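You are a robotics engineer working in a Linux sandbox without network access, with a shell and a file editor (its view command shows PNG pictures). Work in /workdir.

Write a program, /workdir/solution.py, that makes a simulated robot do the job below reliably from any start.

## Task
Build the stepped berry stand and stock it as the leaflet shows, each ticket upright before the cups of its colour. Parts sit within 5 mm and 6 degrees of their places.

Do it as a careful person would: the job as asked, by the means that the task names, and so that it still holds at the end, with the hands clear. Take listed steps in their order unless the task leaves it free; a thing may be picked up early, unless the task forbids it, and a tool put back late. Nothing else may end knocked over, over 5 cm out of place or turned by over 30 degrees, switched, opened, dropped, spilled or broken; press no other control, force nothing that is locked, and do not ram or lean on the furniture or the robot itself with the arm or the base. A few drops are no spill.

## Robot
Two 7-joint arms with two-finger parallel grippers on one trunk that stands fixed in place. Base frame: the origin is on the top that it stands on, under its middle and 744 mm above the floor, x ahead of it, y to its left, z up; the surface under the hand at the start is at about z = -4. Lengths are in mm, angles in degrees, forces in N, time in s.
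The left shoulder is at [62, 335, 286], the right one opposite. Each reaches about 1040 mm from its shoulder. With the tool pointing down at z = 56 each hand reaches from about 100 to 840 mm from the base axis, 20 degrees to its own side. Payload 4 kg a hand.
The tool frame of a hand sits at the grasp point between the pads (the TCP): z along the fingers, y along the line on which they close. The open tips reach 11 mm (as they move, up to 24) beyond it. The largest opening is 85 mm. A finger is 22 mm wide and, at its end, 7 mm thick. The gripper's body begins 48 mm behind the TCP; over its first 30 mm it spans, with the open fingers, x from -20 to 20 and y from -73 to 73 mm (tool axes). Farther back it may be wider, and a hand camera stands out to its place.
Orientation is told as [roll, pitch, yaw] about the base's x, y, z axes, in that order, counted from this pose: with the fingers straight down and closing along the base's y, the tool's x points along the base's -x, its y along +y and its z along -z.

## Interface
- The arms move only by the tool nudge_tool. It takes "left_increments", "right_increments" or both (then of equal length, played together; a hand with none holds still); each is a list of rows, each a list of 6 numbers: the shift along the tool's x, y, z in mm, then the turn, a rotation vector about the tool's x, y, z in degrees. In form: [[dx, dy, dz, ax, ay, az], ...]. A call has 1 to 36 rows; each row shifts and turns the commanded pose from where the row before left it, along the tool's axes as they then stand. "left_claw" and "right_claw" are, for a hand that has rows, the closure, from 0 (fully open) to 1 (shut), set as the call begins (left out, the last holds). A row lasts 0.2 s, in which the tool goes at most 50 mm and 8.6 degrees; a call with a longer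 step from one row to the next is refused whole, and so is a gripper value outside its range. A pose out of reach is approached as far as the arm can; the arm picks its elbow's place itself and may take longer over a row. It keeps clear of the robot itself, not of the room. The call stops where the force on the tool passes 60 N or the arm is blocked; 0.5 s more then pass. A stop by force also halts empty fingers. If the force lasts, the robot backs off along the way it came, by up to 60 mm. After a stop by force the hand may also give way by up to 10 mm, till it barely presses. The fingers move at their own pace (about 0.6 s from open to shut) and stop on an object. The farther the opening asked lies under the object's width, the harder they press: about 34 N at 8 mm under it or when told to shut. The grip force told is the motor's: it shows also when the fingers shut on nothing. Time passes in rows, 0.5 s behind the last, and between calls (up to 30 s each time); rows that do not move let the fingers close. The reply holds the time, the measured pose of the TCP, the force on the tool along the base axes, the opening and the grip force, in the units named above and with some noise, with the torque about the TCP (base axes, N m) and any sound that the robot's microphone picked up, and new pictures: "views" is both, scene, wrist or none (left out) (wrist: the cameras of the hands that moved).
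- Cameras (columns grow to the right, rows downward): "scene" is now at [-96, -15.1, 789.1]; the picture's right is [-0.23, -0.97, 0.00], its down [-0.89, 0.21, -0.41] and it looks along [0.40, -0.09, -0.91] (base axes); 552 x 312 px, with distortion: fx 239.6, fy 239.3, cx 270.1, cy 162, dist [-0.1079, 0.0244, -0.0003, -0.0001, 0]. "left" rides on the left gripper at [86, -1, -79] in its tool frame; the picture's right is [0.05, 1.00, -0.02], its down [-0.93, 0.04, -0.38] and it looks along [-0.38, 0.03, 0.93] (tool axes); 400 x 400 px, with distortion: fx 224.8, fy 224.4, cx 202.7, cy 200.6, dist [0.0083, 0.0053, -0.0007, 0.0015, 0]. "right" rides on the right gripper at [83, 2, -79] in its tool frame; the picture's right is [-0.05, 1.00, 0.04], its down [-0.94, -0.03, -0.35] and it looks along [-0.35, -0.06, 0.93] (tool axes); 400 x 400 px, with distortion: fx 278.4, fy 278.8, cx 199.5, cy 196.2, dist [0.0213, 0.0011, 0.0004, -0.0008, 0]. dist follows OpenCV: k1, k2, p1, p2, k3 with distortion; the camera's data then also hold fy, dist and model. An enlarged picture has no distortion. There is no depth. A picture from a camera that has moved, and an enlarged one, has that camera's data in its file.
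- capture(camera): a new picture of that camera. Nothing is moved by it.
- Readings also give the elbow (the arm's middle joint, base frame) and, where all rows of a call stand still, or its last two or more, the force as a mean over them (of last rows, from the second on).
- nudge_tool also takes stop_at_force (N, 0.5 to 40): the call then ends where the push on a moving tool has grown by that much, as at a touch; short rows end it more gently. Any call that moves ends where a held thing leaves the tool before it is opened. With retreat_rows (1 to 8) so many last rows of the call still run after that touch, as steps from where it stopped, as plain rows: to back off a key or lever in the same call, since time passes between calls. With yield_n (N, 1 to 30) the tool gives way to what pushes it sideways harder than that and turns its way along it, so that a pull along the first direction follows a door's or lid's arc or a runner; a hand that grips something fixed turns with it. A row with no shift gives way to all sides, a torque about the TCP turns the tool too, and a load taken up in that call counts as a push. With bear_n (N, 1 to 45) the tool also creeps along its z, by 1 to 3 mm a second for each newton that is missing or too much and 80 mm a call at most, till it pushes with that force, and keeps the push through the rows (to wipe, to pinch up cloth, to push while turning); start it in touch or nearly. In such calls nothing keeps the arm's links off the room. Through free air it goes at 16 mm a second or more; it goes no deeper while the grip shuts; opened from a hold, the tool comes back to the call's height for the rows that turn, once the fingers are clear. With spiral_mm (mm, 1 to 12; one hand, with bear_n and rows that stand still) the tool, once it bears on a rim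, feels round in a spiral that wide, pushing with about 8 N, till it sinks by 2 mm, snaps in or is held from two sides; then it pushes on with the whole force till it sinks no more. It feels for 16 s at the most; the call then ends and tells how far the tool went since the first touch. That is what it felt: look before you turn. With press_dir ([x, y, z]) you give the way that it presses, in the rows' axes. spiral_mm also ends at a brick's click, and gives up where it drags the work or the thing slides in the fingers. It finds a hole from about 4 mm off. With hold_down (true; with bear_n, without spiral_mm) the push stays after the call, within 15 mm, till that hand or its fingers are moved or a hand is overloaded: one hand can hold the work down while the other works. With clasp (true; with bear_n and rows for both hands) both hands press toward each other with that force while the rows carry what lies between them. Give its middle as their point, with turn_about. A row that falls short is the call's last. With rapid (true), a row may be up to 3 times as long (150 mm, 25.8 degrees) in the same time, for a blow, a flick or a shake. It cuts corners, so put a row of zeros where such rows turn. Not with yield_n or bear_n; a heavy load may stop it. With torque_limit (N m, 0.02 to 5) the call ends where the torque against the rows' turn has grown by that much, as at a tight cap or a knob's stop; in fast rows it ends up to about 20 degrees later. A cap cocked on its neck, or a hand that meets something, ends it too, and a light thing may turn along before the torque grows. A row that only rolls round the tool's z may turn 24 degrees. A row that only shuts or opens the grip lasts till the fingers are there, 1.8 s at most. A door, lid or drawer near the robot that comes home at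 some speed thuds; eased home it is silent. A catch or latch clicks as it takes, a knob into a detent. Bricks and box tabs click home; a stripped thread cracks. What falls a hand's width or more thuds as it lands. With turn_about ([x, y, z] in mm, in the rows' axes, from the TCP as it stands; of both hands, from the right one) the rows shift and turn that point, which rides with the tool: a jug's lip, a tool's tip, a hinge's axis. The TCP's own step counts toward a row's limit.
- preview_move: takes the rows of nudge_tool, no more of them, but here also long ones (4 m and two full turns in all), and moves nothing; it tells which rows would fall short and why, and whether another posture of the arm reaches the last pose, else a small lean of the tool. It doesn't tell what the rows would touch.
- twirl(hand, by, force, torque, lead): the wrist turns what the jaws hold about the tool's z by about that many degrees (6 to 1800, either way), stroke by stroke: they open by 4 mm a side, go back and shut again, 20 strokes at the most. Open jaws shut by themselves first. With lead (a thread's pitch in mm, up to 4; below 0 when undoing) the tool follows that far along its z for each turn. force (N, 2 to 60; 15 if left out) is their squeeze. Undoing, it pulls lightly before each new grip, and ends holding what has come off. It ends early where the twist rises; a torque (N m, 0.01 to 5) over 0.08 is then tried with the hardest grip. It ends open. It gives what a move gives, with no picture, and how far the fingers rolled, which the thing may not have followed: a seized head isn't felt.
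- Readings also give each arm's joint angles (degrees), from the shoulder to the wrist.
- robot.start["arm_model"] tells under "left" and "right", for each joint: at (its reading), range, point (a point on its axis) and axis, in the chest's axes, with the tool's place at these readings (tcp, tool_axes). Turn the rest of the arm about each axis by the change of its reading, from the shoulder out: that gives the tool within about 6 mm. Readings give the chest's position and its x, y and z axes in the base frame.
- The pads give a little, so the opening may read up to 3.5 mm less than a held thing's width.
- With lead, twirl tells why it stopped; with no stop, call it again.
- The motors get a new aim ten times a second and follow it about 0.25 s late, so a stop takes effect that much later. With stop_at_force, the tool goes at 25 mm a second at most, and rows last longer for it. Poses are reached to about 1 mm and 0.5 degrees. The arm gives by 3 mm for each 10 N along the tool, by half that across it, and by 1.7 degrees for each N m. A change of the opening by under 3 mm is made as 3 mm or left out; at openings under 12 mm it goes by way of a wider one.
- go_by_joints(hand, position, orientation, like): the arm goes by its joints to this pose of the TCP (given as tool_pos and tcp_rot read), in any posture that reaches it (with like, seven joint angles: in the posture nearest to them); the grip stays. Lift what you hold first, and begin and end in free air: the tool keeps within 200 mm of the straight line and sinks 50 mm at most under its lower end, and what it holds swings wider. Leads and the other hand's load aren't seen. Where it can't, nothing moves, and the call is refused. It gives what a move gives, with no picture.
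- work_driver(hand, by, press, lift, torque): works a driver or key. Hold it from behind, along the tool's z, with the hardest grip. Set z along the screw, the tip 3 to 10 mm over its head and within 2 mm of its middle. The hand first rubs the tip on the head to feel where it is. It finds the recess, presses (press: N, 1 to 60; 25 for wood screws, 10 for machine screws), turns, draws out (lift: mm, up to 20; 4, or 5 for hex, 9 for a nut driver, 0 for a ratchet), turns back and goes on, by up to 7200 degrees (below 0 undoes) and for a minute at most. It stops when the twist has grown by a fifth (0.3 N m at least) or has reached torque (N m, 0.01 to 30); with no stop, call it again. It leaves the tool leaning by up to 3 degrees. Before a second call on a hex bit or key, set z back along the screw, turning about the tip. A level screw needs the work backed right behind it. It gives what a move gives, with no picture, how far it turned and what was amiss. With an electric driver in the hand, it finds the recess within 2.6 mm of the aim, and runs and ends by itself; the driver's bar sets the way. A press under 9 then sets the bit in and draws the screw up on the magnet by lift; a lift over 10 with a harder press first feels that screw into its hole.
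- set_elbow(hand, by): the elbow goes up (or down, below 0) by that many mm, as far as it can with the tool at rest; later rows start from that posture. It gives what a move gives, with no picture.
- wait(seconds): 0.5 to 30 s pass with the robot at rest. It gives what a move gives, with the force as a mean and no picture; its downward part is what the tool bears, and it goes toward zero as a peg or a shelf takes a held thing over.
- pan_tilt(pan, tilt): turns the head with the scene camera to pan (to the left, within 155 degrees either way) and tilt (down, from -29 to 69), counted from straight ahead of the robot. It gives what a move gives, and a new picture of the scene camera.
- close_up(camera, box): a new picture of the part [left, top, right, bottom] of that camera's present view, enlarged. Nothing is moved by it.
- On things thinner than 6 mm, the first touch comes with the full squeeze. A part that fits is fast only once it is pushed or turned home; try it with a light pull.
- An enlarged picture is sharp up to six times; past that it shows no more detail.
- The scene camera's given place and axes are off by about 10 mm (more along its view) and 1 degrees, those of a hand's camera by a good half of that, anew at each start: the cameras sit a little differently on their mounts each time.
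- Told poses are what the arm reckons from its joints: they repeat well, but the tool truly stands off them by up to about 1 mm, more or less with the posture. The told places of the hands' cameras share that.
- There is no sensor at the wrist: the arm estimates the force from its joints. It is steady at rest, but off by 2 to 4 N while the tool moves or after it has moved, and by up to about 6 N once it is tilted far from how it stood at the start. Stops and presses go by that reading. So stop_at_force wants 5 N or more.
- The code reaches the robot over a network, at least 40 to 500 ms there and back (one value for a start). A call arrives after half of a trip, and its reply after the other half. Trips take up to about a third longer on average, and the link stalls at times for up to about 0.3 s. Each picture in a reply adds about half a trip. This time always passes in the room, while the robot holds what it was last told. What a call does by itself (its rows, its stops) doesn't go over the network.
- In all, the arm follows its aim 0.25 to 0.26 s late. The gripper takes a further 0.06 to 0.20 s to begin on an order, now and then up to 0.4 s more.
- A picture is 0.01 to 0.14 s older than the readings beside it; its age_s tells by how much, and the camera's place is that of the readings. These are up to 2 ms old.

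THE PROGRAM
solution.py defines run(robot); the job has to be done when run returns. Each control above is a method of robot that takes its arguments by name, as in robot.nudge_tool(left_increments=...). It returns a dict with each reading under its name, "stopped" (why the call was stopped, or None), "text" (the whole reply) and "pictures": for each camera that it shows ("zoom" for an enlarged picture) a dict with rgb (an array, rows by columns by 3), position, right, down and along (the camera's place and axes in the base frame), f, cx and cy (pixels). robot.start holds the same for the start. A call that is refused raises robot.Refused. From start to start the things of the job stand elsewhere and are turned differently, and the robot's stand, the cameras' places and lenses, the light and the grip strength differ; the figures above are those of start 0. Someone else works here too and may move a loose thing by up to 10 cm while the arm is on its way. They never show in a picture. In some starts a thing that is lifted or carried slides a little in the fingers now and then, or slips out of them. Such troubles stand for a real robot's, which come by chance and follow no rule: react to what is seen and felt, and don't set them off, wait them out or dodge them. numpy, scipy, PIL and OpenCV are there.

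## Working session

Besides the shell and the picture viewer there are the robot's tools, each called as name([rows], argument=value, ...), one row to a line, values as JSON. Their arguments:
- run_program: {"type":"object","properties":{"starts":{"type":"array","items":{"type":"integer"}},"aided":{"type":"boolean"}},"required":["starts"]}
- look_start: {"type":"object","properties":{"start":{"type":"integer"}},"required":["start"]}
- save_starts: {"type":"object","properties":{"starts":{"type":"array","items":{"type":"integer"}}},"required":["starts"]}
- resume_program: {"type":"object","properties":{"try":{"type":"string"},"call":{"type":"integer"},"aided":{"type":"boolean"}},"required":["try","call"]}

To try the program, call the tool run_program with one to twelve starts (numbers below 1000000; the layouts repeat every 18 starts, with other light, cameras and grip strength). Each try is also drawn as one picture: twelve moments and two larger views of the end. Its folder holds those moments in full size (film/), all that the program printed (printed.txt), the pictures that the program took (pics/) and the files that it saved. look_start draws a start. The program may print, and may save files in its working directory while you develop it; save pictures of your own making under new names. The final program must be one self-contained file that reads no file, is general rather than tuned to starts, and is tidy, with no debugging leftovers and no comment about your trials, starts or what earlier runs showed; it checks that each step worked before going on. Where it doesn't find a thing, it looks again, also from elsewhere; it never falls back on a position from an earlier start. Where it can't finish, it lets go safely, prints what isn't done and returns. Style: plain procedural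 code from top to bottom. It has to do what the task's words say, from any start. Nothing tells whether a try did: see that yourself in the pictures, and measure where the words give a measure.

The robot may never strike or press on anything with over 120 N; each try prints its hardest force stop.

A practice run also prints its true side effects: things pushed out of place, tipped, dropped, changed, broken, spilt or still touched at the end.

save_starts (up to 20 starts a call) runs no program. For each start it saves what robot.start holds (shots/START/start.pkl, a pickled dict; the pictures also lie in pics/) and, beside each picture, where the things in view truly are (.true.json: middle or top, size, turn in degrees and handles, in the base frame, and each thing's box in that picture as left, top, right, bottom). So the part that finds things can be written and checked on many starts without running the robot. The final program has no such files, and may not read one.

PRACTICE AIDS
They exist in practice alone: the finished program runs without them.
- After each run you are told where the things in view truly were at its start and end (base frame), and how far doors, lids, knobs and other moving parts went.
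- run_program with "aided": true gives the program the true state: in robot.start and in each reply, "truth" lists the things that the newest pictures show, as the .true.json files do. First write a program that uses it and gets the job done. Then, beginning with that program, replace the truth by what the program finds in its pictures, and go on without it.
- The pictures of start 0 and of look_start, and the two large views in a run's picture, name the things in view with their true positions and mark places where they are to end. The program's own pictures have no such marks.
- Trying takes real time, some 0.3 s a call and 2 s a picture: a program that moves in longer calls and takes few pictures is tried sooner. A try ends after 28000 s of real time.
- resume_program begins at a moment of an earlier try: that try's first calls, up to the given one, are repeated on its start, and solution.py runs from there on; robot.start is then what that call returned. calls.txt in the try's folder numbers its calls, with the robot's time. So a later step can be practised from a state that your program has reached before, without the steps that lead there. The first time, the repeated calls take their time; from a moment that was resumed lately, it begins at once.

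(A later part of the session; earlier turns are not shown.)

```bash
cd /workdir && cat src/72_check.py src/75_move_parts.py
```

```text
# ---------------------------------------------------------------- checking by sight

def seated(w):
    return [thing for thing in w.things if thing.seat is not None]


def loose(w):
    return [thing for thing in w.things[1:] if thing.seat is None]


def lose(w, thing):
    thing.last_seen, thing.pose, thing.seat = middle_of(w, thing, thing.pose), None, None


def whole_stand(w):
    """The plinth and all that sits on it as one thing."""
    edges, core = [w.plinth.edges], [w.plinth.core]
    for part in seated(w):
        seat = sized(np.eye(4), 1 / w.scale) @ sized(part.seat, w.scale)
        edges.append(moved_edges(part.edges, seat))
        core.append(moved(part.blocks, seat))
    return varied(w.plinth, edges=np.vstack(edges), core=np.vstack(core))


def set_base(w, base, pose, leeway=0.0):
    """Notes a new place of the plinth, with all that sits on it, or of a slot; its anchor follows to within the leeway."""
    base.pose = shift(*pose[:2, 3], base.pose[2, 3]) @ turn(Z, yaw_of(pose))
    distance, angle = gap(base.pose, base.anchor)
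    base.anchor = between(base.pose, base.anchor, leeway / max(distance, 2 * angle, leeway + 1e-6))
    for thing in seated(w):
        thing.pose = w.plinth.pose @ thing.seat


def overview(w):
    return snap_at(w, "scene", apply(w.plinth.pose, np.vstack([oblong(0, 0, z, 340, 290) for z in (0, 130)])))


def check_base(w, view, base):
    """Updates the place of the stand or of a slot from a close view; returns the share of its outline that was seen.

    The fit starts from the anchor, so that the errors of poor views do not add up.
    """
    pose, support = refine(varied(w, things=loose(w)), [view], whole_stand(w) if base is w.plinth else base, base.anchor,
                           [1.2, 1.2, 1.2, 0.15, 0.15, 0.5], [8, 5, 3, 2, 2])
    print("  stand", d6(base.anchor, pose)[[0, 1, 2, 5]], round(support, 2))  # DEV
    if support < 0.25 or gap(pose, base.anchor)[0] > 5:
        return 0.0
    set_base(w, base, pose, 0.7)
    return support


def watch_stand(w, close):
    """Makes sure with the scene camera and a close view that the stand has not been moved."""
    view, stand, world = overview(w), whole_stand(w), varied(w, things=loose(w))
    pose, support = refine(world, [view], stand, stand.pose, [8, 8, 0.1, 0.01, 0.01, 3], [14, 12, 8, 5, 3, 2, 2])
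    seen = support > 0.55 and len(visible_edges(world, view, stand, pose)) > 60
    print("  watch", d6(w.plinth.anchor, pose)[[0, 1, 5]], round(support, 2), len(visible_edges(world, view, stand, pose)))  # DEV
    if seen and sum(gap(pose, stand.anchor)) > 2:
        set_base(w, w.plinth, pose)
    if check_base(w, close, w.plinth) < 0.55 and not seen:
        w.stand_lost = True
        raise Trouble("the stand is not seen where it was")


def check_loose(w, view, thing):
    """Updates the place of a thing that is about to be taken."""
    before = thing.pose
    pose, support = locate(w, view, thing, [3, 3, 0.3, 0.1, 0.1, 0.01 if thing.kind == "cup" and tilt_of(before) < 10 else 2])
    print("  loose", d6(before, pose)[[0, 1, 2, 5]], round(support, 2))  # DEV
    if support > TRUST[thing.kind]:
        thing.pose = pose
    elif not find_upright(w, view, thing, (before[:3, 3], 130)):
        lose(w, thing)
    if thing.pose is None or gap(before, thing.pose)[0] > 7:
        raise Trouble(f"the {thing.name} is not where it was")


def check_lean(w, thing):
    """Measures how a thing that was put into a wide groove has come to lean."""
    views = close_views(w, middle_of(w, thing, thing.pose), 250, ALL_ROUND)
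    if views:
        thing.pose = best_match(w, views, thing, thing.pose @ turn(X, np.arange(-40, 41, 10)), ANYHOW)[0]
        print("  LEAN", tilt_of(thing.pose))  # DEV


def check_neighbours(w, view, thing, point):
    """Updates the places of the other loose things round the point, as far as the view shows them well."""
    for other in loose(w):
        if other is thing or other.pose is None:
            continue
        spots = apply(sized(other.pose, w.scale), other.spots)
        shown = open_to(w, view, spots) & ~hidden(spots, eye_of(w, view), part_blocks(w, [other]), 0)
        if shown.mean() < 0.8 or length(spots - point).min() > 180:
            continue
        before = other.pose
        pose, trust = best_match(w, [view], other, [before], [4, 4, 0.1, 0.1, 0.1, 2])
        if trust > TRUST[other.kind]:
            other.pose = pose
        elif not find_upright(w, view, other, (before[:3, 3], 130)) and painted(w, view, other, before) < 0.5:
            lose(w, other)
        if other.pose is None or gap(before, other.pose)[0] > 7:
            raise Trouble(f"the {other.name} has been moved")


def check_seat(w, views, thing):
    """Tells whether a part sits where it belongs; if not, it counts as lost."""
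    shown = sum(len(visible_edges(w, view, thing, thing.pose)) for view in views)
    pose, support = refine(w, views, thing, thing.pose, [2, 2, 2, 2, 2, 2], [8, 5, 3, 2, 2])
    distance, angle = misfit(thing, pose, thing.pose)
    print("  seat", thing.name, d6(thing.pose, pose), round(support, 2), shown)  # DEV
    if shown > 11 * len(views) and (support < 0.35 or distance > 4.5 or angle > 5.5):
        lose(w, thing)
    return thing.seat is not None


# ---------------------------------------------------------------- watching what the fingers hold

def texture(view):
    logs = np.log(view.image + 12)
    return np.tanh((cv2.GaussianBlur(logs, (0, 0), 1.5) - cv2.GaussianBlur(logs, (0, 0), 5)) / 0.08)


def imprint(w, view, cup):
    """Points on the near side of a cup and the pattern that they show."""
    heights = np.r_[np.arange(4, 46, 3), np.arange(46, 62)]
    radii = np.interp(heights, [0, CUP.rim, 55, 62], [CUP.foot_radius, CUP.neck_radius, 16, 0])
    points = np.vstack([circle(0, 0, z, radius, int(2.5 * radius)) for z, radius in zip(heights, radii)]) * w.scale
    eye = apply(inverse(cup.pose), eye_of(w, view))
    points = points[(unit(points - np.minimum(points[:, 2:] + 2, 35) * Z) * unit(eye - points)).sum(1) > 0.2]
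    return points, sample(texture(view), project(lens_of(w, view) @ cup.pose, points)).ravel()


def track_cup(w, view, tool, grasp, swing):
    """The slid and swung pose in which a held cup shows its imprint best, and how well it does."""
    pose, (points, pattern) = tool @ grasp.hold, grasp.imprint
    pivot = shift(*apply(pose, CUP.rim * w.scale * Z)) @ turn(Z, bearing(*tool[:2, 1]) - 90)
    image, slide = texture(view), np.zeros(3)
    for ranges in ((np.arange(-6, 7, 2), np.arange(-12, 21, 1.5), swing + np.arange(-18, 19, 3)), 3 * [np.arange(-1.5, 1.6, 0.5)]):
        slides = slide + np.stack(np.meshgrid(*ranges), -1).reshape(-1, 3)
        poses = turn(Y, slides[:, 2])
        poses[:, 0, 3], poses[:, 2, 3] = slides[:, 0], -slides[:, 1]
        poses = pivot @ poses @ inverse(pivot) @ pose
        match = np.concatenate([unit(sample(image, project(lens_of(w, view) @ some, points)).reshape(len(some), -1)) @ unit(pattern)
                                for some in np.array_split(poses, 10)])
        best = np.argmax(match - np.abs(slides) @ [0.02, 0.005, 0.005])
        slide = slides[best]
    return poses[best], match[best]


def ends_in_place(w, view, thing, pose):
    """Tells whether the edges across a thin part are where the pose puts them; seen edge-on, they alone betray a slide."""
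    edges = visible_edges(w, view, thing, pose)
    edges = edges[np.abs(edges[:, 4]) > 0.9]
    if len(edges) < 2:
        return True
    offset, strength = find_steps(view, *edge_pixels(lens_of(w, view) @ sized(pose, w.scale), edges), edges[:, 12:], 14)
    return strength @ (np.abs(offset) < 3.2) > 0.4 * (strength + 0.01).sum()


def track_board(w, view, tool, grasp, thing):
    """The pose of a held flat part; notes in the grasp when it has slid."""
    axes = shift(*-tool[:3, 3]) @ tool
    steady, support = refine(w, [view], thing, tool @ grasp.hold, [0.4, 0.8, 0.3, 0.3, 0.15, 0.3], [3, 2, 2], axes)
    print("  board", round(support, 2), end="")  # DEV
    if grasp.edge_on:
        grasp.slid |= grasp.false_alarms < 2 and not ends_in_place(w, view, thing, steady)
        print(" SLID" * bool(grasp.slid), end="")  # DEV
        grasp.evidence += support ** 4
        grasp.hold = between(grasp.hold, inverse(tool) @ steady, support ** 4 / grasp.evidence)
        return tool @ grasp.hold
    slid, better = locate(w, view, thing, [3, 0.8, 3, 0.4, 4, 0.4], axes)
    if better < 0.4 or better < support + 0.05 or gap(slid, steady)[0] < 2.5 and support > 0.65:
        return steady
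    print(" SLID", round(better, 2), end="")  # DEV
    grasp.hold = inverse(tool) @ slid
    return slid


def feels_load(w, hand):
    return w.reading[hand + "_width"] > 1.5 and grip_force(w, hand) > 0.2


def check_hold(w, hand):
    """Updates how the thing sits in the fingers; returns the view."""
    view, thing, grasp = snap(w, hand), w.held[hand], w.grasp[hand]
    tool, pose = tool_of(w, hand), thing.pose
    if thing.kind == "cup":
        found, match = track_cup(w, view, tool, grasp, 0)
        if match < 0.45:
            found, match = max((track_cup(w, view, tool, grasp, swing) for swing in (0, -33, 33)), key=lambda pair: pair[1])
        print("  match", round(match, 2), end="")  # DEV
        pose = found if match > 0.33 else pose if feels_load(w, hand) else None
    else:
        pose = track_board(w, view, tool, grasp, thing) if feels_load(w, hand) else None
    if pose is None:
        w.held[hand] = None
        lose(w, thing)
        lost(w, hand)  # DEV
        raise Trouble(f"the {thing.name} slipped out")
    print("  held", d6(tool, pose @ inverse(w.hold[hand])), w.reading[hand + "_width"], w.reading[hand + "_grip_force"])  # DEV
    thing.pose, w.hold[hand] = pose, inverse(tool) @ pose
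    return view


def measure_slide(w, hand):
    """Shows the scene camera the face of a part that the hand's camera sees edge-on, to measure how it is held."""
    thing, grasp, side = w.held[hand], w.grasp[hand], np.sign(w.arms[hand].shoulder[1])
    back_off(w, hand)
    visit(w, hand, np.array([shift(*place) @ turn(Z, bearing(*(w.head[:2, 3] - place[:2])) - 90) @ turn(X, 35) @ turn(Z, spin) @ DOWN
                             for place in grid([240, 0], [421, 241], 60, [240, 300]) * [1, side, 1] for spin in (0, 180)]))
    close, tool = check_hold(w, hand), tool_of(w, hand)
    face, axes = snap_at(w, "scene", apply(thing.pose, thing.edges[:, :3] * 1.5 - 15 * Z)), shift(*-tool[:3, 3]) @ tool
    pose, support = locate(w, face, thing, [8, 0.5, 8, 0.3, 10, 0.3], axes)
    print("  MEASURE", d6(tool, pose @ inverse(w.hold[hand])), round(support, 2), end="")  # DEV
    if support > 0.5:
        pose = refine(w, [face, close], thing, pose, [3, 0.5, 3, 0.3, 3, 0.3], [6, 4, 3, 2, 2], axes)[0]
        pose = refine(w, [close], thing, pose, [2, 0.8, 0.2, 0.3, 0.1, 0.3], [5, 3, 2, 2], axes)[0]
        print("", d6(tool, pose @ inverse(w.hold[hand])))  # DEV
    if support > 0.5 and max(gap(pose, thing.pose)) > 1:
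        thing.pose, grasp.evidence = pose, 0.2
        w.hold[hand] = grasp.hold = inverse(tool) @ pose
    else:
        grasp.false_alarms += 1
    grasp.slid = False


# ---------------------------------------------------------------- picking and placing

def take_hold(w, hand, thing, grip):
    w.held[hand], w.hold[hand] = thing, inverse(tool_of(w, hand)) @ thing.pose
    w.grasp[hand] = SimpleNamespace(release=grip.release, hold=w.hold[hand], origin=thing.pose, slid=False,
                                    edge_on=thing.kind in THIN and grip.width < 20, evidence=0.05, false_alarms=0)


def let_go(w, hand):
    """Opens the fingers a little, draws them back and opens them fully."""
    set_fingers(w, hand, w.grasp[hand].release)
    w.held[hand] = None
    glide(w, hand, tool_of(w, hand) @ shift(z=-60), 12)
    set_fingers(w, hand, 85)


def raise_load(w, hand, goal, pace, rest=1):
    nudge(w, hand, np.vstack([rows_between(tool_of(w, hand), goal, pace), np.zeros((rest, 6))]))
    check_hold(w, hand)
    if gap(tool_of(w, hand), goal)[0] > 3:
        glide(w, hand, goal, pace)


def close_in(w, hand, thing, on_thing):
    """Takes the tool by sight and feel to a pose that is given in the thing's frame."""
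    check_loose(w, snap(w, hand), thing)
    if feel(w, hand, thing.pose @ on_thing, 5):
        raise Trouble(f"the fingers met something beside the {thing.name}")


def last_look(w, hand, thing):
    """Updates the place of the thing between the fingers; returns the view."""
    view = snap(w, hand)
    pose, support = refine(w, [view], thing, thing.pose, [1.5, 1.5, 0.3, 0.1, 0.1, 1], [4, 3, 2, 2])
    if support > TRUST[thing.kind]:
        thing.pose = pose
    return view


def slide_on(w, hand, cup, on_cup, opening):
    """Narrows the fingers first and then pushes them down over a cup's lid, step by step, until they are there or catch.

    Fingers that are held up short of the opening asked bite hard, so they are set anew until their play is on the narrow side.
    """
    for spare in np.arange(0.45, -0.8, -0.03):
        set_fingers(w, hand, 0)
        if set_fingers(w, hand, opening + spare) < opening + 0.05:
            break
    play = w.reading[hand + "_width"] - opening - spare  # DEV
    for height in (38, 30):
        close_in(w, hand, cup, shift(*height * cup.pose[2, :3]) @ on_cup)
    tool, unloaded, margin = tool_of(w, hand), w.reading[hand + "_wrist_force"][2], 6.0
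    trace = []  # DEV
    for _ in range(36):
        rows = rows_between(tool, shift(z=-np.clip(0.5 + margin / 4, 0.5, 1.8)) @ tool, 1.1)
        push = nudge(w, hand, rows)[hand + "_wrist_force"][2] - unloaded
        trace.append("%.0f/%.1f/%.1f" % (push, w.reading[hand + "_width"] - opening - spare, w.reading[hand + "_grip_force"]))  # DEV
        margin = min(6 + 1.2 * w.reading[hand + "_grip_force"], 10.5) - push
        if margin < 0 or tool_of(w, hand)[2, 3] < (cup.pose @ on_cup)[2, 3] + 3:
            break
    print("  trace", round(spare, 2), round(play, 2), *trace)  # DEV


def lifts_cup(w, hand, cup, grip, least):
    """Tells whether the cup comes along, held with the least force or more, when the fingers are raised a little."""
    view, tool, rim = last_look(w, hand, cup), tool_of(w, hand), CUP.rim * w.scale * Z
    cup.pose = shift(*-tool[:3, 1] * apply(inverse(tool) @ cup.pose, rim)[1]) @ cup.pose
    take_hold(w, hand, cup, grip)
    grasp = w.grasp[hand]
    grasp.imprint = imprint(w, view, cup)
    raise_load(w, hand, shift(z=6) @ tool, 6, 5)
    if length(apply(w.hold[hand], rim) - apply(grasp.hold, rim)) < 2 and grip_force(w, hand) >= least:
        return True
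    glide(w, hand, tool, 3)
    w.held[hand], cup.pose = None, grasp.origin
    return False


def grip_cup(w, hand, cup, grip, on_cup):
    """Grips a cup as lightly as will hold it and tells whether it is held; the stiffer it feels, the less the next is squeezed."""
    for _ in range(2):
        slide_on(w, hand, cup, on_cup, grip.width - w.squeeze)
        passed, force = gap(tool_of(w, hand), cup.pose @ on_cup)[0] < 8.5, grip_force(w, hand)
        print("  slid", round(gap(tool_of(w, hand), cup.pose @ on_cup)[0], 1), end="")  # DEV
        print("  wedge", round(w.squeeze, 1), round(grip.width - w.reading[hand + "_width"], 1), round(force, 1), not passed)  # DEV
        held = passed and feels_load(w, hand) and lifts_cup(w, hand, cup, grip, 1.3 - 0.25 * len(cup.snags))
        change = np.clip((7.2 - force - 1.2 * w.squeeze) / 3.5, *(-0.8, 0.4) if held else (0.4, 0.7) if passed else (-0.8, -0.4))
        w.squeeze = np.clip(w.squeeze + change, CUP_SQUEEZE.least, CUP_SQUEEZE.most + 0.2 * min(len(cup.snags), 4))
        if held:
            return True
        if not passed:
            nudge(w, hand, rows_between(tool_of(w, hand), shift(z=4) @ tool_of(w, hand), 2))
        set_fingers(w, hand, grip.opening)
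        glide(w, hand, cup.pose @ on_cup @ shift(z=-60), 10)
    cup.snags.append(tool_of(w, hand)[:3, 1])
    return False


def pinch(w, hand, opening):
    """Closes the fingers bit by bit until they press lightly; they take no short steps, so each starts from wider apart."""
    for opening in opening - 0.12 * np.arange(30):
        set_fingers(w, hand, opening + 3.6)
        set_fingers(w, hand, opening)
        if grip_force(w, hand) > 1.5:
            break


def grip_board(w, hand, thing, grip, on_thing):
    """Grips firmly, but a ticket only lightly where it is taken edge to edge; tells whether the fingers hold it."""
    for short in (28, 0):
        close_in(w, hand, thing, on_thing @ shift(z=-short))
    last_look(w, hand, thing)
    if thing.kind == "ticket" and grip.width > 20:
        set_fingers(w, hand, grip.width + 4)
        feel(w, hand, shift(z=-4) @ tool_of(w, hand), 1)
        pinch(w, hand, grip.width + 0.8)
    else:
        set_fingers(w, hand, grip.width - np.interp(w.strength, STRENGTHS, SQUEEZE))
    print("  grip", round(w.reading[hand + "_width"] - grip.width, 1), w.reading[hand + "_grip_force"])  # DEV
    if w.reading[hand + "_width"] < grip.width + 2.5 and feels_load(w, hand):
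        take_hold(w, hand, thing, grip)
    return w.held[hand] is thing


def pick(w, plan):
    thing, hand = plan.thing, plan.hand
    print(thing.name, hand, "cost", round(plan.cost, 1), "lean", round(180 - tilt_of(plan.tool)), thing.pose[:3, 3])  # DEV
    on_thing = inverse(thing.pose) @ plan.tool
    thing.misses[hand] += 1
    travel(w, other_hand(hand), PARKED)
    travel(w, hand, plan.joints)
    view = snap(w, hand)
    check_loose(w, view, thing)
    check_neighbours(w, view, thing, thing.pose[:3, 3])
    try:
        glide(w, hand, thing.pose @ on_thing @ shift(z=-60), 10, plan.grip.opening)
        if not (grip_cup if thing.kind == "cup" else grip_board)(w, hand, thing, plan.grip, on_thing):
            raise Trouble(f"the fingers did not get hold of the {thing.name}")
    except Trouble:
        if not w.held[hand]:
            set_fingers(w, hand, plan.grip.opening)
            glide(w, hand, plan.tool @ shift(z=-HOVER), 12)
        raise
    origin = w.grasp[hand].origin
    if thing.sunk and gap(thing.rack, origin)[0] < 8:
        thing.rack = shift(*origin[:2, 3], thing.rack[2, 3]) @ turn(Z, yaw_of(origin))
    thing.sunk = 0
    raise_load(w, hand, shift(z=LIFT) @ origin @ inverse(w.grasp[hand].hold), 8)


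def carry_over(w, hand, targets):
    """Takes the held thing above the handiest of the targets; returns that target and the view from there."""
    thing, grasp = w.held[hand], w.grasp[hand]
    for _ in range(4):
        if grasp.slid:
            measure_slide(w, hand)
        cost, tool, joints = best_approach(w, hand, thing, targets @ inverse(w.hold[hand]), grasp.release, False)
        if cost == np.inf:
            raise Trouble(f"the {thing.name} cannot be set down as it is held")
        target = tool @ w.hold[hand]
        travel(w, hand, joints)
        view = check_hold(w, hand)
        if not grasp.slid and max(gap(tool @ w.hold[hand], target)) < 8:
            break
    return target, view


def goals_of(thing, seated_pose):
    """The poses in which the thing may be let go into its seat."""
    return seated_pose @ shift(z=LET_GO[thing.kind]) @ likenesses(thing)


def insert(w, hand, base, seat):
    """Sets the held thing into a seat of the base; returns the seat turned the way in which the thing went in."""
    thing, grasp = w.held[hand], w.grasp[hand]
    entry, free = ENTRY[thing.kind] * w.scale, LET_GO[thing.kind]
    for attempt, (x, y) in enumerate(PROBES):
        grasp.slid |= attempt == 2 and grasp.edge_on
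        if attempt == 0 or grasp.slid:
            target, view = carry_over(w, hand, goals_of(thing, base.pose @ seat))
            seat = inverse(base.pose) @ target @ shift(z=-free)
            if base is w.plinth:
                watch_stand(w, view)
        glide(w, hand, base.pose @ seat @ shift(x, y, entry + 10) @ inverse(w.hold[hand]), 8)
        check_base(w, check_hold(w, hand), base)
        if grasp.slid and attempt % 3 < 2:
            continue
        tool = base.pose @ seat @ shift(x, y) @ inverse(w.hold[hand])
        for height in (6, 3):
            glide(w, hand, shift(z=entry + height) @ tool, 4)
        feel(w, hand, shift(z=free - 1) @ tool, 2.5)
        check_hold(w, hand)
        distance, angle = misfit(thing, thing.pose, base.pose @ seat @ shift(z=free))
        print("  in", d6(base.pose @ seat, thing.pose))  # DEV
        if distance < 0.42 * (entry - free) and angle < (5 if thing.colour else 2.5):
            let_go(w, hand)
            thing.pose = base.pose @ seat
            return seat
        glide(w, hand, shift(z=8) @ tool_of(w, hand), 4)
    raise Trouble(f"the {thing.name} did not go into its seat")


def put_down(w, hand, rests):
    """Sets the held thing down in one of the poses."""
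    thing = w.held[hand]
    rest, view = carry_over(w, hand, rests)
    check_neighbours(w, view, thing, rest[:3, 3])
    if any(gap(rest, slot)[0] < 1 for slot in free_slots(w, thing)):
        insert(w, hand, new_thing("slot", rest), np.eye(4))
        thing.sunk = RACK.depth
        return
    glide(w, hand, shift(z=30) @ rest @ inverse(w.hold[hand]), 8)
    check_hold(w, hand)
    glide(w, hand, shift(z=20) @ rest @ inverse(w.hold[hand]), 6)
    feel(w, hand, shift(z=-1.5) @ rest @ inverse(w.hold[hand]), 2.5)
    let_go(w, hand)
    thing.pose = rest
    if thing.kind == "ticket" and 5 < tilt_of(rest) < 20:
        thing.sunk = RACK.depth
        check_lean(w, thing)


def shove(w, plan):
    travel(w, other_hand(plan.hand), PARKED)
    travel(w, plan.hand, plan.joints)
    check_loose(w, snap(w, plan.hand), plan.thing)
    glide(w, plan.hand, plan.tool @ shift(z=-60), 10, 0)
    if not feel(w, plan.hand, plan.tool, 4):
        feel(w, plan.hand, shift(*plan.stroke) @ plan.tool, 4)
    lose(w, plan.thing)


def fetch(w, name, seat):
    """Picks up a thing of that name so that it can be set into the seat, by way of a rest if need be; returns the hand."""
    choice = [thing for thing in loose(w) if thing.name == name and thing.pose is not None]
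    if not choice:
        raise Trouble(f"no {name} was found")
    goals, options = goals_of(choice[0], w.plinth.pose @ seat), grips(w, choice[0])
    strays = [thing for thing in choice if thing.last_seen is not None]
    for _ in range(4):
        for things in (strays, choice):
            plan = direct = plan_transfer(w, things, options, goals)
            for thing in things:
                plan = plan or plan_relay(w, thing, options, goals)
            if plan:
                break
        if not plan:
            break
        pick(w, plan)
        if direct:
            return plan.hand
        put_down(w, plan.hand, plan.target @ likenesses(plan.thing))
    for thing in choice if not plan else ():
        plan = not thing.sunk and plan_shove(w, thing)
        if plan:
            shove(w, plan)
            raise Trouble(f"the {name} had to be pushed into the open")
    raise Trouble(f"no {name} can be taken to its seat")


def set_aside(w, hand):
    """Puts the held thing in a safe place, or else back where it was."""
    thing, grasp = w.held[hand], w.grasp[hand]
    back_off(w, hand)
    rests = next(rest_choices(w, thing))
    reachable = len(rests) and best_approach(w, hand, thing, rests @ inverse(w.hold[hand]), grasp.release, False)[0] < np.inf
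    put_down(w, hand, rests if reachable else grasp.origin[None])


def lower_here(w, hand):
    thing = w.held[hand]
    feel(w, hand, shift(z=w.table - heights(w, thing, thing.pose)[0]) @ tool_of(w, hand), 5)
    let_go(w, hand)
```

```bash
cd /workdir && cat src/00_head.py src/78_recover.py src/80_world.py src/70_plan.py
```

```text
"""Builds the stepped berry stand and stocks it as the leaflet shows.

Lengths are in mm and angles in degrees. A pose is a 4 x 4 matrix in the base frame.
"""
from functools import cache
from types import SimpleNamespace

import cv2
import numpy as np
from scipy import ndimage
from scipy.sparse.csgraph import dijkstra
from scipy.spatial.transform import Rotation

HANDS = ("left", "right")
CAMERAS = HANDS + ("scene",)
X, Y, Z = np.eye(3)
DOWN = np.diag([-1.0, 1.0, -1.0, 1.0])
PARKED = np.array([0.0, -22.0, 0.0, 80.0, 0.0, 65.0, 0.0])
ALOFT = np.array([0.0, -5.0, 0.0, 85.0, 0.0, 100.0, 0.0])  # out of the way with a load
HOVER, LIFT = 100, 75  # how far off the tool waits before a grip, and how high it lifts
SPARES, SLACK = (15, 7), 8.5  # how much wider than a thing the fingers open to take it and to leave it
ALL_ROUND = ((0, 20), (-70, -15), (70, -15))  # spins and leans of a hand that looks a thing over
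ON_TABLE, ANYHOW = [7, 7, 0.3, 0.1, 0.1, 5], [14, 14, 14, 12, 12, 8]  # leeway of a fit along and about x, y and z

# Proportions of the kit; its size is measured. A part's origin is the middle of its foot, x runs along it.
# The plinth's ticket rail lies toward -y, a side's highest step toward +x.
PLINTH = SimpleNamespace(length=288, width=240, height=21.8, groove_x=123.2, groove_y=10.9, groove_length=198,
                         groove_width=12.85, rail_y=-108.5, rail_length=218.6, rail_width=17.8, rail_top=33.8, pitch=73.55,
                         slot_length=57.25, slot_width=4.85, groove_floor=4, slot_floor=22)
SIDE = SimpleNamespace(run=65.45, thickness=11.9, low=37.7, rise=31.7, peg_radius=3.9, peg_shoulder=13.5, peg_height=16)
TREAD = SimpleNamespace(length=274, width=53.6, height=12.9, hole_x=123.1, hole_radius=4.4, pitch=73.4, pocket_radius=19.75,
                        pocket_floor=4)
TICKET = SimpleNamespace(length=55.55, thickness=3.97, height=39.7)
CUP = SimpleNamespace(foot_radius=17.4, neck_radius=22.6, neck=43.5, rim_radius=23.7, rim=45.8, mouth_radius=21.7, height=65.3)
RACK = SimpleNamespace(floor=4, depth=16, bar_top=12, bar_width=35.8)
LEAFLET = SimpleNamespace(width=438, height=310, slope=60)
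# How far under a board's width the fingers close, for a weak and for a strong gripper (its force in N when shut).
STRENGTHS, SQUEEZE = (30, 45), (8, 6)
# How far under a cup's width the fingers are set before they slide onto it; closing them on it would dent it.
CUP_SQUEEZE = SimpleNamespace(first=3.3, least=1.8, most=4.7)
# How deep a part's seat is, and how far above the seat's floor it is let go.
ENTRY = {"side": 18, "tread": 16, "cup": 9, "ticket": 12}
LET_GO = {"side": 0, "tread": 0, "cup": 0, "ticket": 4}
# Offsets at which a part is tried in its seat, one after the other.
PROBES = ((0, 0), (0, 0), (0, 0), (1.4, 0), (-1.4, 0), (0, 0.8), (0, -0.8),
          (1.2, 1), (-1.2, -1), (1.2, -1), (-1.2, 1), (2.8, 0), (-2.8, 0))
# Turns about its x in which a part lies on the table, and in which it may lean on something.
LYING = {"side": (0, 90, -90), "tread": (0, 90, 180), "cup": (0, 82), "ticket": (0, 90)}
LEANING = {"side": (30, -30, 60, -60), "tread": (30, 60), "cup": (40, 120), "ticket": (30, 60)}
# Share of its outline that a picture has to show for a part to count as seen where it is expected, and as found elsewhere.
TRUST = {"side": 0.45, "tread": 0.8, "cup": 0.4, "ticket": 0.5}
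FOUND = {"plinth": 0.7, "side": 0.7, "tread": 0.84, "cup": 0.56, "ticket": 0.72}
THIN = ("side", "ticket")

# Weights of red, green and blue that rise across an edge toward the named surface.
BRIGHT = np.array([0.33, 0.34, 0.33])
WOODEN = np.array([1.0, 0.0, -1.0])
CHALKY = np.array([0.0, 0.3, 0.7])
COLOURS = {"red": np.array([0.8, -0.8, 0.0]), "green": np.array([-0.7, 1.5, -0.8]), "blue": np.array([-0.6, -0.5, 1.1])}
# Hue, its leeway and the least saturation of a paint, in the plane of log(red / green) and log(green / blue).
PAINTS = {"wood": (46, 34, 0.12), "red": (-6, 24, 0.35), "green": (118, 34, 0.18), "blue": (-110, 32, 0.15)}


class Trouble(Exception):
    """A step did not work out."""


class Refusal(Trouble):
    """The robot refused a call."""


def varied(record, **changes):
    return SimpleNamespace(**{**vars(record), **changes})


# ---------------------------------------------------------------- after a mishap

def clear_hand(w, hand):
    """Raises the hand and parks it, unless it still holds something."""
    try:
        back_off(w, hand)
        if w.held[hand]:
            check_hold(w, hand)
    except Trouble as trouble:
        print(f"On raising the {hand} hand: {trouble}.")
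    if not w.held[hand]:
        travel(w, hand, PARKED)
        set_fingers(w, hand, 85)


def clear_hands(w):
    for hand in HANDS:
        clear_hand(w, hand)


def find_stand(w):
    for hand in HANDS:
        travel(w, hand, ALOFT if w.held[hand] else PARKED)
    stand = whole_stand(w)
    if not find_upright(varied(w, things=loose(w)), panorama(w), stand, (stand.pose[:3, 3], 130)):
        raise Trouble("the stand was not found again")
    set_base(w, w.plinth, stand.pose)
    w.stand_lost = False


def sightings(w, near):
    """Views in which to seek a lost thing, each with the part of the table to search: near the point, then everywhere."""
    near = np.r_[near[:2], w.table]
    yield snap_at(w, "scene", near + circle(0, 0, 0, 190)), (near, 170)
    for view in close_views(w, near, 400, [(None, 10)]):
        yield view, (near, 200)
    whole = panorama(w)
    yield whole, None
    for point in patrol(w, whole, near):
        for view in close_views(w, point, 460, [(None, 0)]):
            yield view, None


def examine(w, thing, pose):
    """Looks from close by and from several sides at what seems to be the lost thing; tells whether it is."""
    thing.pose, middle = pose, middle_of(w, thing, pose)
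    views = close_views(w, middle, 250 if thing.colour else 340, ALL_ROUND)
    thing.pose = None
    if not views:
        return False
    pose, trust = match_fallen(w, views, thing, (middle, 80))
    if thing.rack is not None and length(thing.rack[:3, 3] - middle) < 100:
        racked = best_match(w, views, varied(thing, sunk=RACK.depth), [thing.rack], [5, 2, 0.5, 2, 0.1, 1])
        if racked[1] > max(trust - 0.03, FOUND[thing.kind]):
            (pose, trust), thing.sunk = racked, RACK.depth
    print("  EXAMINE", thing.name, pose is not None and (middle_of(w, thing, pose), round(tilt_of(pose))), round(trust, 2))  # DEV
    if trust > FOUND[thing.kind]:
        thing.pose = lettering_up(w, views[0], thing, pose) if thing.kind == "ticket" and tilt_of(pose) > 20 else pose
    return thing.pose is not None


def find_lost(w, thing):
    """Looks for a thing until it is found or the whole table has been seen."""
    for view, around in sightings(w, 300 * X if thing.last_seen is None else thing.last_seen):
        if thing.sunk:
            if find_upright(w, view, thing, around):
                return
        else:
            pose, trust = match_fallen(w, [view], thing, around)
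            print("  SEEK", thing.name, view.camera, pose is not None and (middle_of(w, thing, pose), round(tilt_of(pose))), round(trust, 2))  # DEV
            if trust > 0.8 * FOUND[thing.kind] and examine(w, thing, pose):
                return


def recover(w, name):
    """Finds again what has gone astray; a part that turns out to sit in an open seat stays there."""
    if w.stand_lost:
        find_stand(w)
    for thing in loose(w):
        if thing.pose is None and (thing.last_seen is not None or thing.name == name) and not any(w.held.values()):
            find_lost(w, thing)
            if thing.pose is None:
                thing.last_seen, thing.sunk = None, 0
                continue
            for wanted, seat in open_steps(w):
                if wanted == thing.name and max(misfit(thing, thing.pose, w.plinth.pose @ seat)) < 4:
                    thing.seat = seat


def inspect_stand(w):
    """Looks from several sides whether the parts that bear nothing still sit where they belong."""
    views = close_views(w, apply(w.plinth.pose, 60 * Z), 360, [(-70, -10), (0, 20), (70, -10)])
    for view in views:
        check_base(w, view, w.plinth)
    parts = seated(w)
    for thing in parts:
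        if thing.colour or not any(other.kind == {"side": "tread", "tread": "cup"}[thing.kind] for other in parts):
            if not check_seat(w, views, thing):
                print(f"The {thing.name} has left its seat.")
    clear_hands(w)


# ---------------------------------------------------------------- the job

def new_world(robot):
    start = robot.start
    w = SimpleNamespace(robot=robot, reading=start, arms={hand: read_arm(start, hand) for hand in HANDS},
                        head=camera_pose(start["pictures"]["scene"]), balance=dict.fromkeys(CAMERAS, np.ones(3)),
                        held=dict.fromkeys(HANDS), hold={}, grasp={}, strength=0.0, stand_lost=False,
                        squeeze=CUP_SQUEEZE.first, random=np.random.default_rng(0))
    w.cameras = {camera: {**picture, "rgb": None, "size": np.array(picture["rgb"].shape[1::-1])}
                 for camera, picture in start["pictures"].items()}
    w.mount = {hand: inverse(tool_of(w, hand)) @ camera_pose(start["pictures"][hand]) for hand in HANDS}
    return w


def open_steps(w):
    """Names and seats of the parts that the stand still lacks, in the leaflet's order."""
    p = PLINTH
    rows = [(p.groove_y + (i - 1) * SIDE.run, p.groove_floor + SIDE.low + i * SIDE.rise) for i in range(3)]
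    steps = [("side", (i * p.groove_x, p.groove_y, p.groove_floor), 90) for i in (-1, 1)]
    steps += [("tread", (0, y, z), 0) for y, z in rows]
    steps += [(f"{colour} cup", (i * TREAD.pitch, y, z + TREAD.pocket_floor), 0)
              for i, colour in enumerate(w.columns, -1) for y, z in rows]
    steps += [(f"{colour} ticket", (i * p.pitch, p.rail_y, p.slot_floor), 0) for i, colour in enumerate(w.columns, -1)]
    steps = [(name, shift(*w.scale * np.array(place)) @ turn(Z, yaw)) for name, place, yaw in steps]
    return [(name, seat) for name, seat in steps if not any(gap(seat, thing.seat)[0] < 1 for thing in seated(w))]


def do_step(w, name, seat):
    hand = next((hand for hand in HANDS if w.held[hand]), None) or fetch(w, name, seat)
    thing = w.held[hand]
    thing.seat = insert(w, hand, w.plinth, seat)
    view = snap(w, hand)
    check_base(w, view, w.plinth)
    if not check_seat(w, [view], thing):
        raise Trouble(f"the {thing.name} is not in its seat")


def build(w):
    """Works through the steps, trying each again after a mishap; tells whether the stand passed the last look."""
    failures, most_seated = 0, 0
    while failures < 10:
        checkpoint(w)  # DEV
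        try:
            if failures:
                clear_hands(w)
                for hand in HANDS:
                    if w.held[hand] and failures > 1 and not w.stand_lost:
                        set_aside(w, hand)
                if failures % 3 == 0 and seated(w) and not any(w.held.values()) and not w.stand_lost:
                    inspect_stand(w)
            if open_steps(w):
                recover(w, open_steps(w)[0][0])
            if open_steps(w):
                do_step(w, *open_steps(w)[0])
            else:
                inspect_stand(w)
                if not open_steps(w):
                    return True
                failures += 1
        except Trouble as trouble:
            print(f"TROUBLE: {trouble}.")
            failures += 1
        if len(seated(w)) > most_seated:
            failures, most_seated = 0, len(seated(w))
    return False


def give_up(w):
    """Puts down what the hands hold, if need be on whatever is below, and takes the hands away."""
    for hand in HANDS:
        for way in (set_aside, lower_here, clear_hand):
            try:
                if w.held[hand] or way is clear_hand:
                    way(w, hand)
            except Trouble as trouble:
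                print(f"On freeing the {hand} hand: {trouble}.")


def run(robot):
    w = new_world(robot)
    if not survey(w):
        give_up(w)
        print("Not done: nothing has been built, because the table could not be surveyed.")
    elif build(w):
        print("The stand is built and stocked.")
    else:
        give_up(w)
        print("Not done:", ", ".join(name for name, _ in open_steps(w)) or "the last look at the stand")
# ---------------------------------------------------------------- planning a transfer

def new_grip(point, width, depth, facing, lean, cost):
    """A way to hold a thing: the pads close on the point, and their tips reach the depth beyond it.

    Unleaned, the hand comes down the z of the facing pose and closes along its y.
    """
    pose = shift(*point) @ facing @ turn(Y, lean) @ DOWN @ shift(z=depth - tip_reach(width))
    return SimpleNamespace(pose=pose, width=width, release=min(width + SLACK, 85), cost=cost + (lean / 16) ** 2)


def low_grip(point, width, above, facing, lean, cost):
    """A grip on a flat thing in which the tips stay just above the point on its underside."""
    return new_grip(point + (above + 11 * abs(np.sin(np.radians(lean)))) * facing[:3, 2], width, 0, facing, lean, cost)


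def grips(w, thing):
    """The ways to hold the thing, cheapest first; the dearest ones serve when it has fallen over."""
    s, plain, leans = w.scale, np.eye(4), np.array([0, 12, -12, 24, -24, 36, -36, 48, -48])
    spins = turn(Z, [0, 180])
    if thing.kind == "cup":
        # Leaning finger tips slip over a cup's rim, where level ones may catch.
        found = [new_grip(s * (CUP.rim - 1) * Z, 2 * s * CUP.rim_radius, depth, plain, side * lean, 8 - depth / 2 + 8 * (lean < 20))
                 for depth in (16, 12) for lean in (14, 24, 32, 40, 48, 58, 68, 82, 100, 118) for side in (1, -1)]
    elif thing.kind == "side":
        found = [new_grip(s * np.array([6, 0, z]), s * SIDE.thickness, 14, spin, lean, (z - 50) / 20 + 3 * i)
                 for z in (50, 56) for i, spin in enumerate(spins) for lean in leans]
        found += [low_grip(s * np.array([x, face * SIDE.thickness / 2, top / 2]), s * top, 1.5, turn(X, 90 * face) @ spin, lean, cost)
                  for x, top, cost in ((-12, SIDE.low + SIDE.rise, 10), (-40, SIDE.low, 14))
                  for face in (-1, 1) for spin in spins for lean in leans]
    elif thing.kind == "tread":
        found = [low_grip(x * X, s * TREAD.width, 2.5, plain, lean, abs(x) / 10 + abs(lean) / 12)
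                 for x in (0, 25, -25, 50, -50, 75, -75, 100, -100) for lean in leans]
        found += [low_grip(s * np.array([x, 0, TREAD.height]), s * TREAD.width, 1.5, turn(X, 180), lean, 10 + abs(x) / 10)
                  for x in (0, 60) for lean in (0, 25, 45)]
        found += [new_grip(s * np.array([x, 14, TREAD.height / 2]), s * TREAD.height, 14, turn(X, -90) @ spin, lean, 10)
                  for x in (-37, 37) for spin in spins for lean in (0, 25, 45)]
    else:
        # A ticket is held by its faces, near the end that is farther from the camera, so that the knuckles pass between the cups.
        found = [new_grip([x * s, 0, s * TICKET.height - 5], s * TICKET.thickness, 7, plain, lean, abs(x - 17) / 10)
                 for x in (17, 22, 8, -17) for lean in leans]
        flat, underside = turn(X, -90), -s * TICKET.thickness / 2
        found += [low_grip(np.array([0, underside, 27 * s]), s * TICKET.length, 0.7, flat @ turn(Z, -90) @ spin, lean, 30)
                  for spin in spins for lean in [*leans, 60]]
        found += [low_grip(np.array([0, underside, s * TICKET.height / 2]), s * TICKET.height, 0.7, flat @ spin, 0, 32)
                  for spin in spins]
    body, fitting = moved(thing.blocks, plain, s), []
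    for grip in found:
        balls = beads(hand_blocks(grip.width)[:5], 8)
        if clearance(apply(grip.pose, balls[:, :3])[None], balls[:, 3], body)[0] > 3:
            fitting += [varied(grip, hand=hand, opening=min(grip.width + spare, 85), cost=grip.cost + 5 * i)
                        for i, spare in enumerate(SPARES) for hand in HANDS]
    return sorted(fitting, key=lambda grip: grip.cost)


def best_approach(w, hand, thing, tools, opening, picking):
    """Cost, tool pose and first posture of the best of several ways to pick or place the thing, the other arm being parked."""
    w = varied(w, reading={**w.reading, other_hand(hand) + "_joint angles": PARKED})
    balls, lowered = beads(hand_blocks(opening), 6), varied(w, table=w.table - 12)
    back, up = tools @ shift(z=-HOVER if picking else -60), shift(z=LIFT) @ tools
    above = apply(tools, balls[:, :3])[..., 2] - balls[:, 3] - w.table
    # Only the finger tips may come close to the table, and a plan leaves room for a load that sits a little askew.
    room = (above[:, balls[:, 2] < -20].min(1) - 6 * (w.held[hand] is None)) * (above.min(1) > 0) * (tools[:, 2, 2] < 0)
    for poses in (tools, tools @ shift(z=-15), tools @ shift(z=-35), tools @ shift(z=-60), back, shift(z=LIFT / 2) @ tools, up):
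        alive = room > 1
        if alive.any():
            room[alive] = np.minimum(room[alive], hand_room(lowered, hand, poses[alive], balls, [thing]))
    alive = room > 1
    if not alive.any():
        return np.inf, None, None
    paths = np.stack([back, (back + tools) / 2, tools, (tools + up) / 2, up], 1)[alive]
    joints, cost = best_postures(w, hand, paths if picking else paths[:, ::-1], [thing])
    cost += 6 * np.maximum(1 - room[alive] / 12, 0) ** 2 + (joints[:, 6] / 200) ** 2
    for across in thing.snags if picking else ():  # lines along which the fingers have failed to grip it
        cost += 6 * (tools[alive, :3, 1] @ across) ** 8
    return cost.min(), tools[alive][cost.argmin()], joints[cost.argmin()]


def best_pick(w, thing, grip):
    return best_approach(w, grip.hand, thing, thing.pose @ likenesses(thing) @ grip.pose, grip.opening, True)


def best_place(w, thing, grip, targets):
    return best_approach(w, grip.hand, thing, targets @ grip.pose, grip.release, False)


def plan_transfer(w, things, options, targets):
    """The thing and the grip with which one of the targets is reached most easily, or None."""
    best = None
    for grip in options:
        for thing in things:
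            limit = best.cost if best else np.inf
            cost = grip.cost + thing.misses[grip.hand] * w.random.uniform(1, 4)
            cost += 0.5 * (np.abs(joints_of(w, other_hand(grip.hand)) - PARKED).max() > 10)
            if cost < limit:
                effort, tool, joints = best_pick(w, thing, grip)
                cost += effort
            if cost < limit:
                effort, end, _ = best_place(w, thing, grip, targets)
                cost += effort
            if cost < limit:
                best = SimpleNamespace(thing=thing, hand=grip.hand, grip=grip, cost=cost, tool=tool, joints=joints,
                                       target=end @ inverse(grip.pose))
    return best


def on_table(w, thing):
    """Blocks for all that stands on the table beside the thing."""
    return np.vstack([surroundings(w, [thing])[1:], mast_blocks(), own_column(w, "left"), own_column(w, "right")])


def free_rests(w, thing, turned):
    """Poses in which the thing, so turned, can rest on a free part of the table: the best few for each direction."""
    places = grid([120, -480], [600, 481], 30, w.table)
    blocks, balls = on_table(w, thing), beads(moved(thing.blocks, resting(w, thing, turned), w.scale), 20)
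    rests = [np.empty((0, 4, 4))]
    for yaw in turn(Z, np.arange(0, 360, 30)):
        poses = np.array([shift(*place) for place in places]) @ yaw
        room = clearance(apply(poses, balls[:, :3]), balls[:, 3], blocks)
        best = np.argsort(length(places - 340 * X) / 15 - np.minimum(room, 55) + w.random.uniform(0, 8, len(room)))[:4]
        rests.append(poses[best[room[best] > 18]] @ resting(w, thing, turned))
    return np.concatenate(rests)


def free_slots(w, thing):
    """Poses in which the thing, if it is a ticket, can stand in the rack."""
    tickets = [other for other in w.things if other.kind == thing.kind == "ticket"]
    taken = [other.pose for other in tickets if other is not thing and other.pose is not None]
    return np.reshape([other.rack @ likenesses(thing) for other in tickets
                       if other.rack is not None and all(gap(other.rack, pose)[0] > 45 for pose in taken)], (-1, 4, 4))


def rest_choices(w, thing):
    """Groups of poses in which the thing can be put down, the safest first: in a rack, upright, on end, as it lies."""
    if thing.kind == "ticket":
        yield free_slots(w, thing)
        yield np.reshape([side.rack @ shift(x) @ turn(X, lean) @ likenesses(thing) for side in w.things for x in (-60, 0, 60)
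                          for lean in (-12, 12) if side.kind == "side" and side.rack is not None], (-1, 4, 4))
    for angle in {"side": (0, 90), "tread": (0, 90, -90)}.get(thing.kind, [0]):
        yield free_rests(w, thing, turn(Y, angle))
    if thing.kind == "cup":
        yield np.concatenate([free_rests(w, thing, turn(Y, side * LYING["cup"][1])) for side in (-1, 1)])
    else:
        lying = np.concatenate([turn(X, tilt) @ likenesses(thing) for tilt in LYING[thing.kind]])
        yield free_rests(w, thing, lying[np.argmax(lying[:, 2, :3] @ thing.pose[2, :3])])


def plan_relay(w, thing, options, goals):
    """A transfer of the thing to a rest from which it can be taken to a goal or at least to a safer rest; or None."""
    without = varied(w, things=[other for other in w.things if other is not thing])
    first = [grip for grip in options if best_pick(w, thing, grip)[0] < np.inf]
    final = [grip for grip in options if best_place(w, thing, grip, goals)[0] < np.inf]
    stages = [(final, goals)]
    for rests in rest_choices(w, thing) if first and final else ():
        untried = rests
        for _ in range(8):
            plan = len(untried) and plan_transfer(w, [thing], first, untried)
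            if not plan:
                break
            if any(plan_transfer(without, [varied(thing, pose=plan.target)], *stage) for stage in stages):
                return plan
            untried = untried[[max(gap(rest, plan.target)) > 20 for rest in untried]]
        if len(untried) and tilt_of(thing.pose) > 20:
            stages.append(([grip for grip in options if best_place(w, thing, grip, untried[:12])[0] < np.inf], untried))
    return None


def pushing_tools(w, thing, way, fingers):
    """Poses of all sorts in which the finger tips stand just behind the thing, seen along the way."""
    points, middle = apply(sized(thing.pose, w.scale), thing.edges[:, :3]), middle_of(w, thing, thing.pose)
    back, side, low = np.abs(apply(inverse(way), points - middle).min(0))
    tools = np.array([twist([0, 0, 0, *w.random.uniform(-28, 28, 2), 0]) @ spin @ DOWN @ shift(z=-tip_reach(0))
                      for spin in turn(Z, np.arange(360))])
    tools[:, 2, 3] -= (apply(tools, fingers[:, :3])[..., 2] - fingers[:, 3]).min(1)
    tools[:, :3, 3] += middle + apply(way, w.random.uniform([-back - 18, -side / 2, 1 - low], [-back, side / 2, low / 2 - 1.5], (360, 3)))
    return tools[clearance(apply(tools, fingers[:, :3]), fingers[:, 3], moved(thing.blocks, thing.pose, w.scale)) > 2]


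def plan_shove(w, thing):
    """A stroke with which the shut fingers push a hemmed-in thing toward the open, or None."""
    body, fingers, blocks = beads(moved(thing.blocks, thing.pose, w.scale), 8), beads(hand_blocks(0), 6), on_table(w, thing)
    distances, best = np.arange(0, 121, 10), None
    for way in turn(Z, np.arange(0, 360, 15)):
        places = body[:, :3] + distances[:, None, None] * way[:3, 0]
        room = clearance(places, body[:, 3], blocks)
        costs = distances / 18 + length(places.mean(1) - 340 * X) / 12 - np.minimum(room, 60) / 3 + w.random.uniform(0, 3)
        costs[(np.cumsum(room < min(room[0], 1) - 2.5) > 0) | (distances < 20)] = np.inf
        if not costs.min() < (best.cost if best else np.inf):
            continue
        stroke, tools = (distances[costs.argmin()] + 10) * way[:3, 0], pushing_tools(w, thing, way, fingers)
        for share in np.linspace(0, 1, 6):
            tools = tools[clearance(apply(tools, fingers[:, :3]) + share * stroke, fingers[:, 3], blocks) > 1]
        for hand in HANDS if len(tools) else ():
            cost, tool, joints = best_approach(w, hand, thing, tools, 0, True)
            if tool is not None:
                cost += costs.min() + best_approach(w, hand, thing, shift(*stroke) @ tool[None], 0, True)[0]
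            if cost < (best.cost if best else np.inf):
                best = SimpleNamespace(thing=thing, hand=hand, cost=cost, tool=tool, joints=joints, stroke=stroke)
    return best
```

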